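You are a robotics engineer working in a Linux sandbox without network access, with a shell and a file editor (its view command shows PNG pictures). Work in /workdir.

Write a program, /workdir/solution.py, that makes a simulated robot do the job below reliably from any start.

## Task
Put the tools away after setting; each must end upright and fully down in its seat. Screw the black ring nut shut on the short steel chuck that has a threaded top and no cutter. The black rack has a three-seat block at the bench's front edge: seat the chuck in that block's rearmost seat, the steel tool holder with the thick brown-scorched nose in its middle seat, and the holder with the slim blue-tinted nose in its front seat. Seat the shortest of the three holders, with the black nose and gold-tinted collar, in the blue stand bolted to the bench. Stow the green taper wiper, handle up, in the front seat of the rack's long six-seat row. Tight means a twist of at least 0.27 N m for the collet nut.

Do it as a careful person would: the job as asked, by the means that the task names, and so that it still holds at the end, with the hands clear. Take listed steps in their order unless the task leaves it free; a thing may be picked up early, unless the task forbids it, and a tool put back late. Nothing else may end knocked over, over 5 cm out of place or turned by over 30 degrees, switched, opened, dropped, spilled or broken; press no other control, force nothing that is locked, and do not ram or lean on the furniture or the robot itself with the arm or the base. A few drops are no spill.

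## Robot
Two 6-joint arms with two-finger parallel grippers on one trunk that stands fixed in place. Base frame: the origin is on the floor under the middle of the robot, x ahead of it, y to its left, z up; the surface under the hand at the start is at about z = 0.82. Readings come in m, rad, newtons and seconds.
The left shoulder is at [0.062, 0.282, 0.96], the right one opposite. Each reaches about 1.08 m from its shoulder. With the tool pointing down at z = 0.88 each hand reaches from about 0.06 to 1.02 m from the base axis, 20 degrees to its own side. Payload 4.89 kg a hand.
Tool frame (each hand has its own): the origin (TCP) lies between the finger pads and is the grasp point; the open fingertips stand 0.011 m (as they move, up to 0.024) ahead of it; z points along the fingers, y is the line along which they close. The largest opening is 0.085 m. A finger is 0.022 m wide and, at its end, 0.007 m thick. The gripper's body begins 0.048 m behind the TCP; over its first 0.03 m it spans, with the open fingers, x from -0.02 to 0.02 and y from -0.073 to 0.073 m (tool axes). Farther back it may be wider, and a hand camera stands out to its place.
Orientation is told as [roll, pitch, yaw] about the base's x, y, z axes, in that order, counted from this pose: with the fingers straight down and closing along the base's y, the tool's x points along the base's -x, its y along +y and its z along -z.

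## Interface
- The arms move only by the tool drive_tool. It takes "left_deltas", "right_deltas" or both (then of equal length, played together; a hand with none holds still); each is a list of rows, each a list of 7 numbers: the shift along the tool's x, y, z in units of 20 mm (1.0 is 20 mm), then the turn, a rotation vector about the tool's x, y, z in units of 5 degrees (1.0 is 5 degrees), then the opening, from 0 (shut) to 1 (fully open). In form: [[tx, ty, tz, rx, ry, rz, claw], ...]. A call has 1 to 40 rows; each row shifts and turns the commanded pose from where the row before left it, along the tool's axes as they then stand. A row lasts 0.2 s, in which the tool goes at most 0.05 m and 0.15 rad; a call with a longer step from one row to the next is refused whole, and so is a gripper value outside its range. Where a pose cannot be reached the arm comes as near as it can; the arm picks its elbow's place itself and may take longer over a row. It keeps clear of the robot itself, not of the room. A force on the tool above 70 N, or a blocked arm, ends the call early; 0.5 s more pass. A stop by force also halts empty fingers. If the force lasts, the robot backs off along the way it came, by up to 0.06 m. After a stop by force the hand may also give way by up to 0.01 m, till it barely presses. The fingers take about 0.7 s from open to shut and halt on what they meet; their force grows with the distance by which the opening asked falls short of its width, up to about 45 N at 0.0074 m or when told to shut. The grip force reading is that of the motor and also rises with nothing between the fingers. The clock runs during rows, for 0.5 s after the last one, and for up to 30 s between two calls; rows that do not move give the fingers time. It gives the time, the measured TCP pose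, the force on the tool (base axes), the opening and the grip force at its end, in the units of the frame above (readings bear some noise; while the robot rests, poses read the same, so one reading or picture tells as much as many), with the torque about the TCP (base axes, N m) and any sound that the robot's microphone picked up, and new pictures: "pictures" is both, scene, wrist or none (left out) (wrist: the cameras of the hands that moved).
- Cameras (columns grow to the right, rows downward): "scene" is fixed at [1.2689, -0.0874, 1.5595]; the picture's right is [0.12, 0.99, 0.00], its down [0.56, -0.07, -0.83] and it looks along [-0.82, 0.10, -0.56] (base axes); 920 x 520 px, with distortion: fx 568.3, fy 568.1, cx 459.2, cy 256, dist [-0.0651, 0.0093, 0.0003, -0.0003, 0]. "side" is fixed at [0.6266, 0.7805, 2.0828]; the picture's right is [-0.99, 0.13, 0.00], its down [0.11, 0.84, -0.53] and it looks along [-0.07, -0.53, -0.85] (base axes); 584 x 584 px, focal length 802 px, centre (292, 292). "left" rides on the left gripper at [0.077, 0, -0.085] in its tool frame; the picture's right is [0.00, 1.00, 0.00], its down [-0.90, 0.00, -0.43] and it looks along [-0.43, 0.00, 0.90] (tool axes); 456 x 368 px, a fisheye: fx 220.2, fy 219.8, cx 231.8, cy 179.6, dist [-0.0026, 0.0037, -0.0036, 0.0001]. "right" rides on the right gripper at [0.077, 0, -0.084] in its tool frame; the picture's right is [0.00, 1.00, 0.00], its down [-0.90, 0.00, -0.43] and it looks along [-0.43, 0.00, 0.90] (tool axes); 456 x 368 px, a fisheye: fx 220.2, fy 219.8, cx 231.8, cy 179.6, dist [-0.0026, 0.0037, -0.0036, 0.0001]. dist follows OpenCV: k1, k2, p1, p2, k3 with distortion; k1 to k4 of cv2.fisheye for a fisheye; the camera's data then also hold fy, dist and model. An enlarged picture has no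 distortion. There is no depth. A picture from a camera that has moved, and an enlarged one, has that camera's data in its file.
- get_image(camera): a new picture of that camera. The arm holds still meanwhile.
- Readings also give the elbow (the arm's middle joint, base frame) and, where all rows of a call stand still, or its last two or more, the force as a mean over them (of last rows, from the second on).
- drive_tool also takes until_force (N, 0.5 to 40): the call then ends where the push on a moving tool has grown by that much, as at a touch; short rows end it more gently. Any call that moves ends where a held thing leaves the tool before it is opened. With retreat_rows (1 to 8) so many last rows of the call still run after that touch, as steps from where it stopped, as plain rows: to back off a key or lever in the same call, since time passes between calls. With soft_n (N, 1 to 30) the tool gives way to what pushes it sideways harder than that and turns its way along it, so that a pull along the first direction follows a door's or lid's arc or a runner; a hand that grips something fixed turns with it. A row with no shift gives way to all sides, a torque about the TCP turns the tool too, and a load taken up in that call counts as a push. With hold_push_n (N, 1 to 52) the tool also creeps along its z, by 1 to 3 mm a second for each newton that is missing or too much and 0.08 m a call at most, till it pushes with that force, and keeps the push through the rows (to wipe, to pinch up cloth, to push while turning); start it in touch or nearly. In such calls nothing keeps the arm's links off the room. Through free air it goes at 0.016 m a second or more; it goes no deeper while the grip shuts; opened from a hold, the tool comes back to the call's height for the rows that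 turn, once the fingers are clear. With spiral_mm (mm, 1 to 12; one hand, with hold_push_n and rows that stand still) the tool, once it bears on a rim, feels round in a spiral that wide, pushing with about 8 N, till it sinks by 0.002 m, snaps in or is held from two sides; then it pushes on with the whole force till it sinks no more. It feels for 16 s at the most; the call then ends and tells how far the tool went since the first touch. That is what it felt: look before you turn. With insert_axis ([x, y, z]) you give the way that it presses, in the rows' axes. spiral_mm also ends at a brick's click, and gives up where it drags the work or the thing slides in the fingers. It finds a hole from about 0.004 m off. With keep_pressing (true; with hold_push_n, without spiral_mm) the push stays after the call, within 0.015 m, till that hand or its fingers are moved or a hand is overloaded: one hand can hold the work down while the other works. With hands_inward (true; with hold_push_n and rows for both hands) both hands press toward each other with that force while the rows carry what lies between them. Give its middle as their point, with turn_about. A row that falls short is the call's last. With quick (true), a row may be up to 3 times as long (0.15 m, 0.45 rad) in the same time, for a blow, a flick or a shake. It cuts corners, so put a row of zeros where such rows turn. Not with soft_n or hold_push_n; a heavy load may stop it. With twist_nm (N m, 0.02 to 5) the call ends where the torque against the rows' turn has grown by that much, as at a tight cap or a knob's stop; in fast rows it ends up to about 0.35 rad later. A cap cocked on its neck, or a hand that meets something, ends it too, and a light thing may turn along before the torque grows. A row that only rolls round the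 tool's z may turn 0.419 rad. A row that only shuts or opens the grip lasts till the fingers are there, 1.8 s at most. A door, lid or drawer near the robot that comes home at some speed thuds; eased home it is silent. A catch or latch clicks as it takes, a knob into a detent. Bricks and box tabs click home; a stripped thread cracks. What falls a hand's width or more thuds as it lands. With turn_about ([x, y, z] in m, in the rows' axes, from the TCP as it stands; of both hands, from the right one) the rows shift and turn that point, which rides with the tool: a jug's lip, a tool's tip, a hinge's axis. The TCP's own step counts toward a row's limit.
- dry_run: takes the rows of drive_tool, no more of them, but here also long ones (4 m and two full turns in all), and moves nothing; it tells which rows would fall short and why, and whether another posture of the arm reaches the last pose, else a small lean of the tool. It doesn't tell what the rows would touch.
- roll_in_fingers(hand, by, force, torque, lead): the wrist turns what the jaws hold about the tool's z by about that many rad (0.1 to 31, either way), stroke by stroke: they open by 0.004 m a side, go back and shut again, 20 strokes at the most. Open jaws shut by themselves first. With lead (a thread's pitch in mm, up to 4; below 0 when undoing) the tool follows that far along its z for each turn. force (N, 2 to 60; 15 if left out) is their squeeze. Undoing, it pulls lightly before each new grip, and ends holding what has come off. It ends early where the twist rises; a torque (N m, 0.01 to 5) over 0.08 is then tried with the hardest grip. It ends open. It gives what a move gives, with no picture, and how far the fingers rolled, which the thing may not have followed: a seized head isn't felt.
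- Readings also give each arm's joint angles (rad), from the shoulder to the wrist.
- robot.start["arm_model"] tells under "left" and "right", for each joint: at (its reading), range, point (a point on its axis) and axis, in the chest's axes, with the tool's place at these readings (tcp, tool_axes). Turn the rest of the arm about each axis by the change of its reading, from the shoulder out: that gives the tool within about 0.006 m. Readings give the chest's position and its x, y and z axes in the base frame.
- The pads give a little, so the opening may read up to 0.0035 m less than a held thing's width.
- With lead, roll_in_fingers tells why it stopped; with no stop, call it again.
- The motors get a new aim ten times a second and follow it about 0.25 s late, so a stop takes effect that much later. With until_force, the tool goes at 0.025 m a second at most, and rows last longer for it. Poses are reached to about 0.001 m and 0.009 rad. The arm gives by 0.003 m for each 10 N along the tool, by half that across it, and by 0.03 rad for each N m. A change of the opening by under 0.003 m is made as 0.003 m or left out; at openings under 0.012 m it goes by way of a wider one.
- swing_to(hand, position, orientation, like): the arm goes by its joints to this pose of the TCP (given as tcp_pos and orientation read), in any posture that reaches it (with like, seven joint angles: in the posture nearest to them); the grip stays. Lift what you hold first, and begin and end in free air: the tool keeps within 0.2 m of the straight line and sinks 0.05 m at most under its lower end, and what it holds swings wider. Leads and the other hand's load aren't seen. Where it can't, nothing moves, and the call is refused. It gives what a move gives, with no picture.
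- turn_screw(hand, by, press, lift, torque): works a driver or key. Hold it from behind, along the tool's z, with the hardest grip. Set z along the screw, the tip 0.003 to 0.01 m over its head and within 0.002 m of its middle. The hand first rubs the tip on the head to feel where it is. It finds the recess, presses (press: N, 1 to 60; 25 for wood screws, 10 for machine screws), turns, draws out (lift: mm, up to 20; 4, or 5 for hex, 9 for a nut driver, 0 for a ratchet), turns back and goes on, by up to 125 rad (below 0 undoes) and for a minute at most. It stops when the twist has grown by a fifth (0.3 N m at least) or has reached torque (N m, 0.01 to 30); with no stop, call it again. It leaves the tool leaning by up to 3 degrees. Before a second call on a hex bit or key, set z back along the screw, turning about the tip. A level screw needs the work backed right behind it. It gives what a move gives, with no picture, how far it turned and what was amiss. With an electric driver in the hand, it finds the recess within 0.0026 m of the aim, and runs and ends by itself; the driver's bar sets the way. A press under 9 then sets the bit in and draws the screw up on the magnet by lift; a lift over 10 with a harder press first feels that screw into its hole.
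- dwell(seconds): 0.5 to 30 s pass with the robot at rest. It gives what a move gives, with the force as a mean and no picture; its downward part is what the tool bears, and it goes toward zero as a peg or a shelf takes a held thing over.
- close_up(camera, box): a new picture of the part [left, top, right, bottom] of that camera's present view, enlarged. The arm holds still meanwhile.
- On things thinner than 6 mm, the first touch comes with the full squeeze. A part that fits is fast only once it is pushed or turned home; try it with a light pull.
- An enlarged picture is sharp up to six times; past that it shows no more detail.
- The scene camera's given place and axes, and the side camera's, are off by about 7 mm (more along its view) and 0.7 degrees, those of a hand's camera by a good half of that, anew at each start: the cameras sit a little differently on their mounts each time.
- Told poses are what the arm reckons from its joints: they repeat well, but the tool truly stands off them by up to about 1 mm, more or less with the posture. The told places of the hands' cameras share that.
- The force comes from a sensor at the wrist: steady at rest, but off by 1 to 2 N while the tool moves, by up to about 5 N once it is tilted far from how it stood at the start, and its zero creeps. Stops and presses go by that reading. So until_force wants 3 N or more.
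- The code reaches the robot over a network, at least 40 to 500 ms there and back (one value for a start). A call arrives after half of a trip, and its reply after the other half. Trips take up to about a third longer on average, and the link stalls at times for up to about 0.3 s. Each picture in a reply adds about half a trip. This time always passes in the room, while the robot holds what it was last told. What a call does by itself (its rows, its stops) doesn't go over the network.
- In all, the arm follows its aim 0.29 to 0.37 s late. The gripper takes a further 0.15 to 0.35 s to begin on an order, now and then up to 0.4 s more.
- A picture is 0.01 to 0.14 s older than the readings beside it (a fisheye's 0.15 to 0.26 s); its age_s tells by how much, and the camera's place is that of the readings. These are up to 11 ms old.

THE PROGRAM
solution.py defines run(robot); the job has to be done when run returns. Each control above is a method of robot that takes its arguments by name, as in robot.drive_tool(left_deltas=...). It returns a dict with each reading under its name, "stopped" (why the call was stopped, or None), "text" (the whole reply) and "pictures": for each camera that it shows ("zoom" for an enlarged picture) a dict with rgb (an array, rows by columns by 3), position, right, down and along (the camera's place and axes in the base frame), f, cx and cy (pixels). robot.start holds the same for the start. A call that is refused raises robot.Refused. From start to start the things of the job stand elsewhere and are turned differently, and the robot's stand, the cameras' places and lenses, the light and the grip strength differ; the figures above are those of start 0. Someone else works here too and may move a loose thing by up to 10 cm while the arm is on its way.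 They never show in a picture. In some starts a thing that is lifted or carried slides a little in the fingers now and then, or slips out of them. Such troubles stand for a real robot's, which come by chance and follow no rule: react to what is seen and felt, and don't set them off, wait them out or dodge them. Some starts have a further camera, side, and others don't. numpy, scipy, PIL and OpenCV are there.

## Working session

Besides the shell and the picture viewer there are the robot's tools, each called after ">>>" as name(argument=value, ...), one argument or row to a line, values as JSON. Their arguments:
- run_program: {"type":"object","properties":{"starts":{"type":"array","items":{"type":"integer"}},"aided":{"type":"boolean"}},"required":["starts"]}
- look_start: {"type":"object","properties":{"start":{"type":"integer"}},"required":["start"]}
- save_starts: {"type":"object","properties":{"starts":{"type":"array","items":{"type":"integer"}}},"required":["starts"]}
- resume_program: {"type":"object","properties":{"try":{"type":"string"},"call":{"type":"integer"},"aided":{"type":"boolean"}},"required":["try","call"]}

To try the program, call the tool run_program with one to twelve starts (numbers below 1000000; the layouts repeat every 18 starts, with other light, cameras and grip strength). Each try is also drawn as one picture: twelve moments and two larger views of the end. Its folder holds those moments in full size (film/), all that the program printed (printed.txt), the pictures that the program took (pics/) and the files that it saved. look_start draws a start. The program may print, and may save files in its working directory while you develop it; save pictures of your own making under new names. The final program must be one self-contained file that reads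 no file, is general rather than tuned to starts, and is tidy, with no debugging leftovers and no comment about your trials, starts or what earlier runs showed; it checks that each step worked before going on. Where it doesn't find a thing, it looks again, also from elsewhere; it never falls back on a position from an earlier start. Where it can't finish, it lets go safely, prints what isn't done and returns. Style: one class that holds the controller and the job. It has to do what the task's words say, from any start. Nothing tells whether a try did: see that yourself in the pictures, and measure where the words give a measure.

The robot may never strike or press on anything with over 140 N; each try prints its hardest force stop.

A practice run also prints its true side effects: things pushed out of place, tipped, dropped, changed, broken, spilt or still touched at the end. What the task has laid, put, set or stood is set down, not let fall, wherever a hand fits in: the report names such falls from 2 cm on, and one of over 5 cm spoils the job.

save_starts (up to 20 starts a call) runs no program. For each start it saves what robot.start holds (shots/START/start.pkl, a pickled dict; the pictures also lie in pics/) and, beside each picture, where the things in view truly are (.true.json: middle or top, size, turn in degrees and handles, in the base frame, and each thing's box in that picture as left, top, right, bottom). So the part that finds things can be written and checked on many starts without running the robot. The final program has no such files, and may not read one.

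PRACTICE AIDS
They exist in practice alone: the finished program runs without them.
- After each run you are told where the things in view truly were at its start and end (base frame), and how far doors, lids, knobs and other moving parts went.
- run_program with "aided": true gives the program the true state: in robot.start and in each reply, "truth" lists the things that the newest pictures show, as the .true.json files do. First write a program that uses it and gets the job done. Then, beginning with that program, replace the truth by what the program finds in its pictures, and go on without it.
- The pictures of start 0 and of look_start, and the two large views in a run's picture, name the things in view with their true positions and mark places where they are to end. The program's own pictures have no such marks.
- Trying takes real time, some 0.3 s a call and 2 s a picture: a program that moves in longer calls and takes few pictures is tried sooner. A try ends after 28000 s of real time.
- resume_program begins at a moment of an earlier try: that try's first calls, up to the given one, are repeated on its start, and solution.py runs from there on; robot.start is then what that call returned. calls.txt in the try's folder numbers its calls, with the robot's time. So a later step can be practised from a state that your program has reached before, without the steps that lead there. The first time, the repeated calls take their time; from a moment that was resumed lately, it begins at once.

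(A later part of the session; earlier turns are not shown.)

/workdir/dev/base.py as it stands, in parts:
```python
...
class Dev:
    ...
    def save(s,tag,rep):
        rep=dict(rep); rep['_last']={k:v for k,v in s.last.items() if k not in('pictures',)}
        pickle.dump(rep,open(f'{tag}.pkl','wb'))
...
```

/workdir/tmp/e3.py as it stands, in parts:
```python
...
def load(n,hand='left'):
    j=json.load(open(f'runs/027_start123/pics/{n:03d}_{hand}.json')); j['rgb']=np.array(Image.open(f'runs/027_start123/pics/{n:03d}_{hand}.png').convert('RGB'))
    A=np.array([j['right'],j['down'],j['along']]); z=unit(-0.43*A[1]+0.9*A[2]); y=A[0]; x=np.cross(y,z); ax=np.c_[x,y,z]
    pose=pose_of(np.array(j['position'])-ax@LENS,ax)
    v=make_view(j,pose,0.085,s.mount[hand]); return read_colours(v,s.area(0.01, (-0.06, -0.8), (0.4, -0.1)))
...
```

View /workdir/tmp/end032.png

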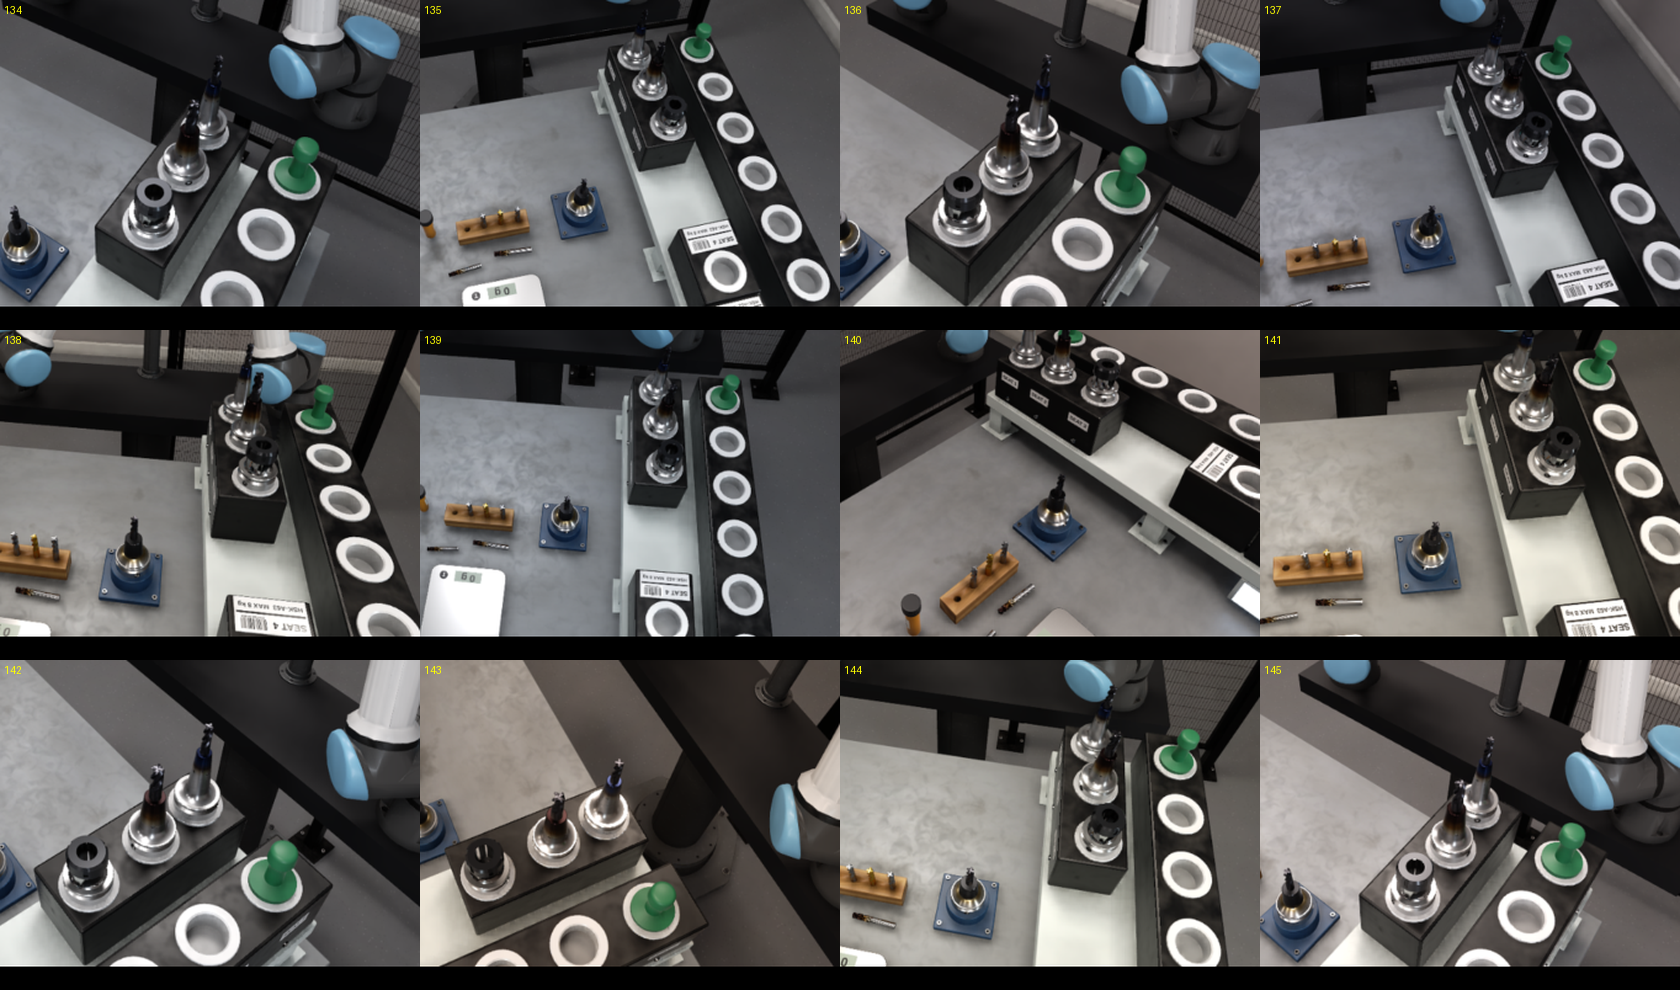

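>>> run_program(
  starts=[146,147,148,149,150,151],
)

```text
start 146: the program ran to its end; ended at 530 s after 258 calls; force stops 0; side effects: taper wiper on the floor; picture: runs/033_start146/film.png
truly, at the start (base frame, m): collet chuck middle [0.82, 0.12, 0.882], turned -90.0 degrees; taper wiper middle [0.654, 0.13, 0.873], turned -13.0 degrees; rack seat 7 top [0.57, 0.455, 1.008], turned -90.0 degrees; rack seat 3 top [0.754, 0.317, 1.008], turned -90.0 degrees; tool holder middle [0.612, -0.263, 0.907], turned 101.0 degrees; rack seat 2 top [0.649, 0.311, 1.008], turned -90.0 degrees; tool holder middle [0.621, -0.135, 0.912], turned 101.0 degrees; rack seat 1 top [0.562, 0.303, 1.008], turned -90.0 degrees; tool holder middle [0.614, -0.022, 0.897], turned 133.0 degrees; assembly stand top [0.82, 0.12, 0.832], turned -90.0 degrees
truly, at the end (base frame, m): collet chuck middle [0.754, 0.316, 1.057], turned -111.0 degrees; taper wiper middle [0.262, -0.571, 0.03], turned 110.0 degrees; rack seat 7 top [0.57, 0.455, 1.008], turned -90.0 degrees; rack seat 3 top [0.754, 0.317, 1.008], turned -90.0 degrees; tool holder middle [0.649, 0.311, 1.095], turned -170.0 degrees; rack seat 2 top [0.649, 0.311, 1.008], turned -90.0 degrees; tool holder middle [0.563, 0.303, 1.1], turned 161.0 degrees; rack seat 1 top [0.562, 0.303, 1.008], turned -90.0 degrees; tool holder middle [0.821, 0.12, 0.91], turned -178.0 degrees; assembly stand top [0.82, 0.12, 0.832], turned -90.0 degrees
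The nut is shut with a twist of 0.45 N m.
Trying again: the taper wiper slipped in the fingers.
Not done: seating the taper wiper (the taper wiper was not found).

start 147: the program ran to its end; ended at 457 s after 210 calls; force stops 0; side effects: none; picture: runs/033_start147/film.png
truly, at the start (base frame, m): collet chuck middle [0.72, 0.12, 0.882], turned -90.0 degrees; taper wiper middle [0.576, 0.123, 0.873], turned 111.0 degrees; rack seat 7 top [0.47, 0.455, 1.008], turned -90.0 degrees; rack seat 3 top [0.654, 0.317, 1.008], turned -90.0 degrees; tool holder middle [0.509, -0.265, 0.907], turned 47.0 degrees; rack seat 2 top [0.549, 0.311, 1.008], turned -90.0 degrees; tool holder middle [0.526, -0.122, 0.912], turned -99.0 degrees; rack seat 1 top [0.462, 0.303, 1.008], turned -90.0 degrees; tool holder middle [0.535, 0.003, 0.897], turned -52.0 degrees; assembly stand top [0.72, 0.12, 0.832], turned -90.0 degrees; tube cap middle [0.7, -0.22, 0.906], turned -90.0 degrees; collet nut middle [0.62, -0.1, 0.831], turned -90.0 degrees; 12 mm end mill middle [0.72, -0.099, 0.869], turned -50.0 degrees; 12 mm end mill middle [0.72, -0.061, 0.869], turned -70.0 degrees; end mill tube middle [0.7, -0.22, 0.866], turned -90.0 degrees; 12 mm end mill middle [0.72, -0.023, 0.869], turned -90.0 degrees
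truly, at the end (base frame, m): collet chuck middle [0.654, 0.317, 1.057], turned -82.0 degrees; taper wiper middle [0.47, 0.454, 1.064], turned 127.0 degrees; rack seat 7 top [0.47, 0.455, 1.008], turned -90.0 degrees; rack seat 3 top [0.654, 0.317, 1.008], turned -90.0 degrees; tool holder middle [0.549, 0.311, 1.095], turned 124.0 degrees; rack seat 2 top [0.549, 0.311, 1.008], turned -90.0 degrees; tool holder middle [0.462, 0.303, 1.1], turned -39.0 degrees; rack seat 1 top [0.462, 0.303, 1.008], turned -90.0 degrees; tool holder middle [0.72, 0.119, 0.91], turned -52.0 degrees; assembly stand top [0.72, 0.12, 0.832], turned -90.0 degrees
The nut is shut with a twist of 0.47 N m.
All is put away.

start 148: the program ran to its end; ended at 496 s after 228 calls; force stops 0; side effects: none; picture: runs/033_start148/film.png
truly, at the start (base frame, m): collet chuck middle [0.77, 0.07, 0.882], turned -90.0 degrees; taper wiper middle [0.537, 0.096, 0.873], turned -161.0 degrees; rack seat 7 top [0.52, 0.405, 1.008], turned -90.0 degrees; rack seat 3 top [0.704, 0.267, 1.008], turned -90.0 degrees; tool holder middle [0.57, -0.419, 0.907], turned -68.0 degrees; rack seat 2 top [0.599, 0.261, 1.008], turned -90.0 degrees; tool holder middle [0.559, -0.175, 0.912], turned -69.0 degrees; rack seat 1 top [0.512, 0.253, 1.008], turned -90.0 degrees; tool holder middle [0.562, -0.079, 0.897], turned 164.0 degrees; assembly stand top [0.77, 0.07, 0.832], turned -90.0 degrees; collet nut middle [0.67, -0.15, 0.831], turned -90.0 degrees
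truly, at the end (base frame, m): collet chuck middle [0.704, 0.267, 1.057], turned -98.0 degrees; taper wiper middle [0.521, 0.405, 1.064], turned -151.0 degrees; rack seat 7 top [0.52, 0.405, 1.008], turned -90.0 degrees; rack seat 3 top [0.704, 0.267, 1.008], turned -90.0 degrees; tool holder middle [0.599, 0.261, 1.095], turned 22.0 degrees; rack seat 2 top [0.599, 0.261, 1.008], turned -90.0 degrees; tool holder middle [0.512, 0.253, 1.1], turned -9.0 degrees; rack seat 1 top [0.512, 0.253, 1.008], turned -90.0 degrees; tool holder middle [0.77, 0.07, 0.91], turned 162.0 degrees; assembly stand top [0.77, 0.07, 0.832], turned -90.0 degrees
The nut is shut with a twist of 0.46 N m.
Trying again: the taper wiper has moved.
All is put away.

start 149: the program ran to its end; ended at 451 s after 227 calls; force stops 0; side effects: none; picture: runs/033_start149/film.png
truly, at the start (base frame, m): collet chuck middle [0.77, 0.07, 0.882], turned -90.0 degrees; taper wiper middle [0.539, 0.07, 0.873], turned -6.0 degrees; rack seat 7 top [0.52, 0.405, 1.008], turned -90.0 degrees; rack seat 3 top [0.704, 0.267, 1.008], turned -90.0 degrees; tool holder middle [0.557, -0.393, 0.907], turned 169.0 degrees; rack seat 2 top [0.599, 0.261, 1.008], turned -90.0 degrees; tool holder middle [0.585, -0.175, 0.912], turned 12.0 degrees; rack seat 1 top [0.512, 0.253, 1.008], turned -90.0 degrees; tool holder middle [0.599, -0.079, 0.897], turned 177.0 degrees; assembly stand top [0.77, 0.07, 0.832], turned -90.0 degrees
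truly, at the end (base frame, m): collet chuck middle [0.704, 0.267, 1.057], turned -82.0 degrees; taper wiper middle [0.52, 0.405, 1.064], turned -1.0 degrees; rack seat 7 top [0.52, 0.405, 1.008], turned -90.0 degrees; rack seat 3 top [0.704, 0.267, 1.008], turned -90.0 degrees; tool holder middle [0.6, 0.261, 1.095], turned -101.0 degrees; rack seat 2 top [0.599, 0.261, 1.008], turned -90.0 degrees; tool holder middle [0.512, 0.254, 1.1], turned 72.0 degrees; rack seat 1 top [0.512, 0.253, 1.008], turned -90.0 degrees; tool holder middle [0.77, 0.07, 0.91], turned 177.0 degrees; assembly stand top [0.77, 0.07, 0.832], turned -90.0 degrees
The nut is shut with a twist of 0.48 N m.
Trying again: the taper wiper has moved.
All is put away.

start 150: the program ran to its end; ended at 502 s after 235 calls; force stops 0; side effects: none; picture: runs/033_start150/film.png
truly, at the start (base frame, m): collet chuck middle [0.77, 0.07, 0.882], turned -90.0 degrees; taper wiper middle [0.545, 0.037, 0.873], turned 70.0 degrees; rack seat 7 top [0.52, 0.405, 1.008], turned -90.0 degrees; rack seat 3 top [0.704, 0.267, 1.008], turned -90.0 degrees; tool holder middle [0.563, -0.372, 0.907], turned -168.0 degrees; rack seat 2 top [0.599, 0.261, 1.008], turned -90.0 degrees; tool holder middle [0.582, -0.167, 0.912], turned -20.0 degrees; rack seat 1 top [0.512, 0.253, 1.008], turned -90.0 degrees; tool holder middle [0.556, -0.067, 0.897], turned 99.0 degrees; assembly stand top [0.77, 0.07, 0.832], turned -90.0 degrees; collet nut middle [0.67, -0.15, 0.831], turned -90.0 degrees
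truly, at the end (base frame, m): collet chuck middle [0.704, 0.267, 1.057], turned -101.0 degrees; taper wiper middle [0.52, 0.405, 1.064], turned 68.0 degrees; rack seat 7 top [0.52, 0.405, 1.008], turned -90.0 degrees; rack seat 3 top [0.704, 0.267, 1.008], turned -90.0 degrees; tool holder middle [0.599, 0.262, 1.095], turned -79.0 degrees; rack seat 2 top [0.599, 0.261, 1.008], turned -90.0 degrees; tool holder middle [0.511, 0.253, 1.1], turned 32.0 degrees; rack seat 1 top [0.512, 0.253, 1.008], turned -90.0 degrees; tool holder middle [0.771, 0.07, 0.91], turned 99.0 degrees; assembly stand top [0.77, 0.07, 0.832], turned -90.0 degrees
The nut is shut with a twist of 0.52 N m.
Trying again: the blue-nosed holder slipped in the fingers.
All is put away.

start 151: the program ran to its end; ended at 430 s after 207 calls; force stops 0; side effects: none; picture: runs/033_start151/film.png
truly, at the start (base frame, m): collet chuck middle [0.77, 0.07, 0.882], turned -90.0 degrees; taper wiper middle [0.455, 0.042, 0.873], turned -87.0 degrees; rack seat 7 top [0.52, 0.405, 1.008], turned -90.0 degrees; rack seat 3 top [0.704, 0.267, 1.008], turned -90.0 degrees; tool holder middle [0.581, -0.404, 0.907], turned -171.0 degrees; rack seat 2 top [0.599, 0.261, 1.008], turned -90.0 degrees; tool holder middle [0.575, -0.2, 0.912], turned -90.0 degrees; rack seat 1 top [0.512, 0.253, 1.008], turned -90.0 degrees; tool holder middle [0.619, -0.048, 0.897], turned -114.0 degrees; assembly stand top [0.77, 0.07, 0.832], turned -90.0 degrees
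truly, at the end (base frame, m): collet chuck middle [0.703, 0.266, 1.057], turned -88.0 degrees; taper wiper middle [0.52, 0.405, 1.064], turned -77.0 degrees; rack seat 7 top [0.52, 0.405, 1.008], turned -90.0 degrees; rack seat 3 top [0.704, 0.267, 1.008], turned -90.0 degrees; tool holder middle [0.599, 0.261, 1.095], turned -81.0 degrees; rack seat 2 top [0.599, 0.261, 1.008], turned -90.0 degrees; tool holder middle [0.512, 0.253, 1.1], turned -30.0 degrees; rack seat 1 top [0.512, 0.253, 1.008], turned -90.0 degrees; tool holder middle [0.77, 0.07, 0.91], turned -114.0 degrees; assembly stand top [0.77, 0.07, 0.832], turned -90.0 degrees
The nut is shut with a twist of 0.46 N m.
All is put away.
```

View /workdir/runs/033_start146/film.png

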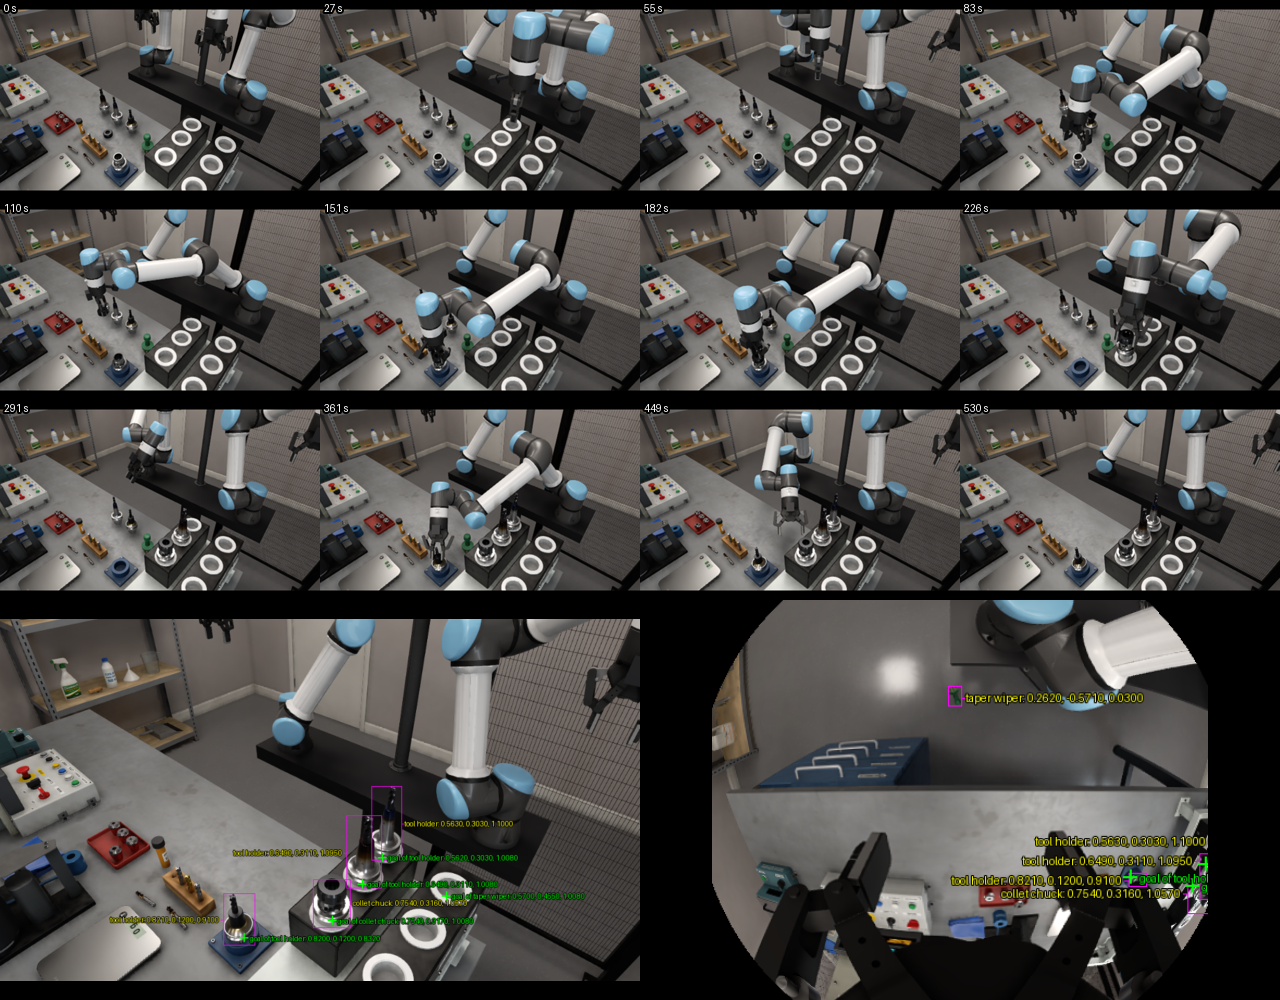

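```bash
cd /workdir && sed -n 172,200p runs/033_start146/calls.txt | cut -c1-260; ls runs/033_start146/pics | tail -80 | grep png | tr '\n' ' '
```

```text
172 361.3 s drive_tool
173 361.4 s get_image
174 363.1 s drive_tool
175 365.5 s drive_tool
176 365.6 s get_image
177 368.2 s drive_tool
178 368.3 s get_image
179 373.4 s drive_tool
180 373.4 s get_image
181 375.6 s drive_tool
182 381.2 s drive_tool
183 383.1 s drive_tool
184 383.2 s get_image
185 385.1 s drive_tool
186 385.1 s get_image
187 388.4 s drive_tool
188 390.4 s drive_tool
189 392.4 s drive_tool
190 392.4 s get_image
191 396.2 s drive_tool
192 397.8 s dwell
193 399.4 s drive_tool
194 401.6 s drive_tool
195 401.6 s get_image
196 406.1 s drive_tool
197 406.2 s get_image
198 409.7 s drive_tool
199 413.2 s drive_tool
200 414.8 s drive_tool
186_right.png 188_right.png 190_right.png 195_left.png 197_left.png 201_left.png 204_left.png 208_left.png 211_left.png 213_left.png 215_left.png 220_left.png 222_left.png 226_left.png 232_left.png 234_left.png 239_right.png 241_right.png 244_right.png 246_right.png 248_right.png 250_right.png 252_right.png 254_right.png 257_right.png 260_right.png 262_right.png 264_right.png 266_right.png 268_right.png 273_right.png 277_right.png 279_right.png 281_right.png 283_right.png 285_right.png 291_left.png 294_right.png 296_right.png 298_right.png 
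```

```bash
cd /workdir && python - <<'EOF'
from PIL import Image, ImageDraw
import json,glob
names=['222_left','226_left','232_left','234_left','239_right','241_right','244_right','246_right']
M=Image.new('RGB',(456*4,368*2))
for k,n in enumerate(names):
    im=Image.open(f'runs/033_start146/pics/{n}.png').convert('RGB')
    try:
        j=json.load(open(f'runs/033_start146/pics/{n}.json')); t=str(j.get('position'))
    except Exception as e: t=''
    ImageDraw.Draw(im).text((4,4),n+' '+t,fill=(255,255,0))
    M.paste(im,((k%4)*456,(k//4)*368))
M.save('tmp/slip146.png')
EOF
```

```text
(no output)
```

View /workdir/tmp/slip146.png

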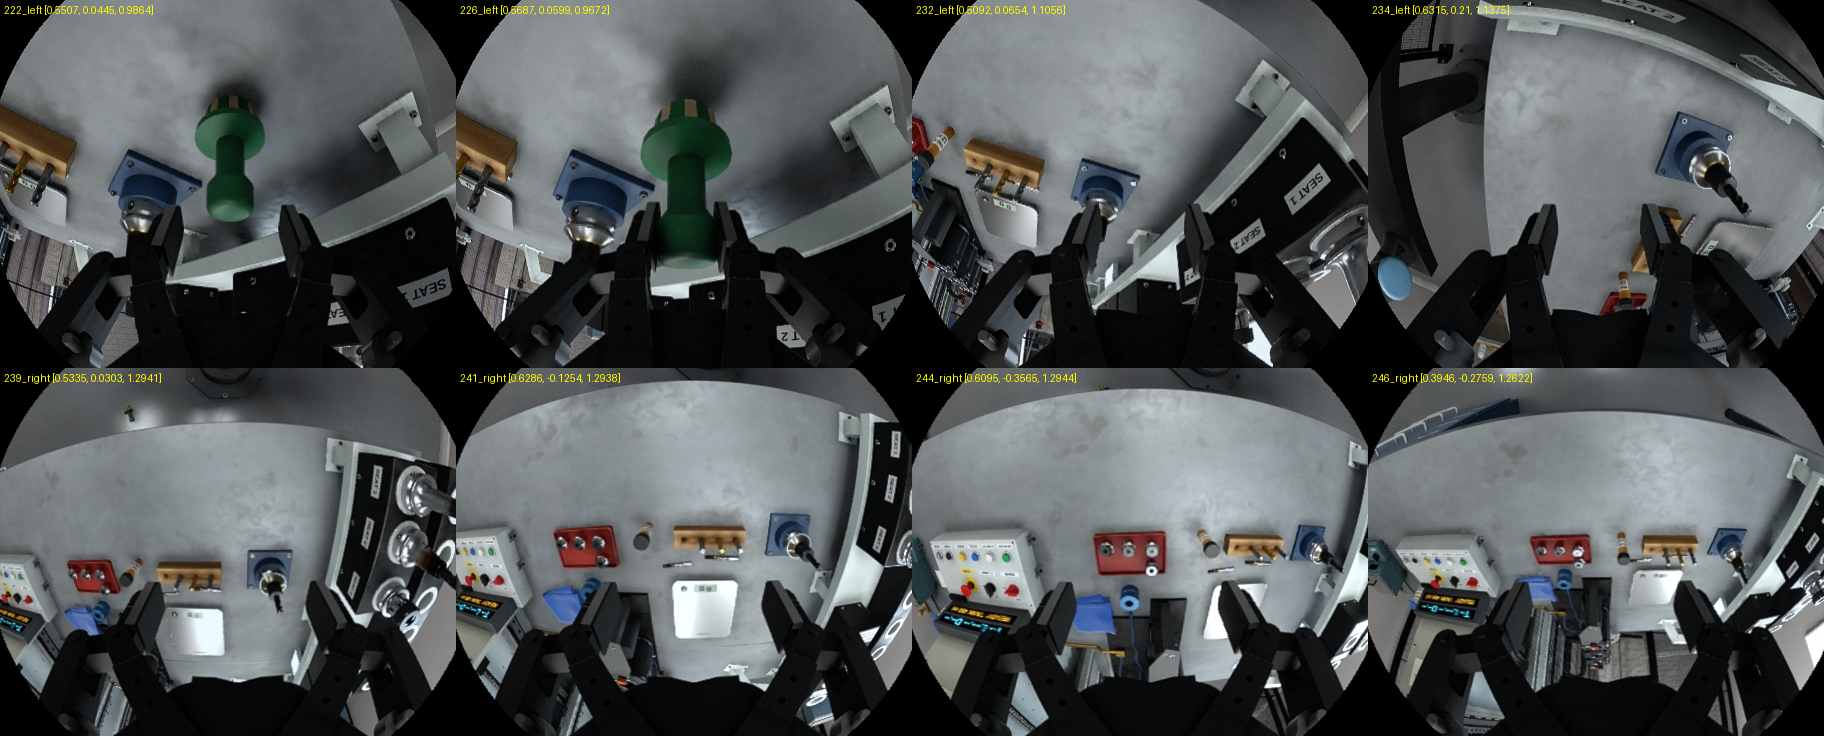

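```bash
cd /workdir && cmp solution.py tmp/final_032.py && echo same && python - <<'EOF'
from PIL import Image, ImageDraw
import glob
M=Image.new('RGB',(640*3,400*2))
for k,s in enumerate(range(147,152)):
    im=Image.open(sorted(glob.glob(f'runs/033_start{s}/film/11_*'))[0]).convert('RGB')
    ImageDraw.Draw(im).text((4,24),str(s),fill=(255,255,0))
    M.paste(im,((k%3)*640,(k//3)*400))
M.save('tmp/end033.png')
EOF
grep -c -E "slipped|slid " runs/032_start*/printed.txt runs/033_start*/printed.txt | grep -v ':0'; cat runs/03[23]_start*/printed.txt | grep -o "twist of [0-9.]*" | sort | sed -n '1p;$p'
```

```text
same
runs/032_start135/printed.txt:2
runs/032_start136/printed.txt:2
runs/032_start140/printed.txt:4
runs/032_start143/printed.txt:1
runs/032_start144/printed.txt:1
runs/032_start145/printed.txt:1
runs/033_start146/printed.txt:1
runs/033_start150/printed.txt:1
twist of 0.41
twist of 0.52
```

View /workdir/tmp/end033.png

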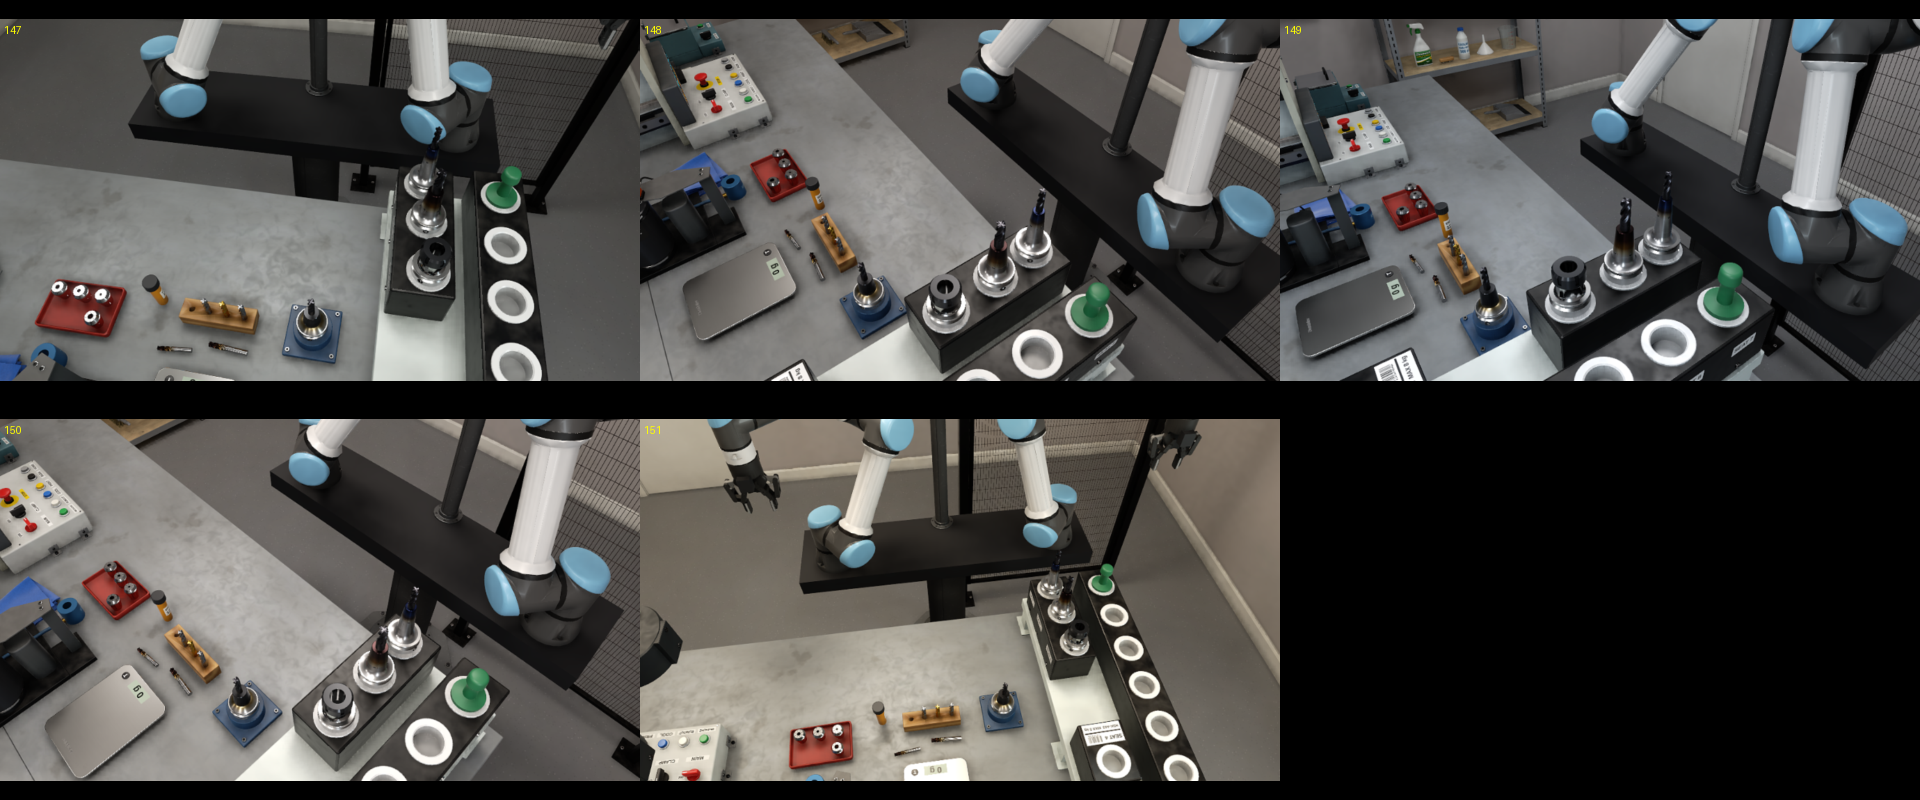

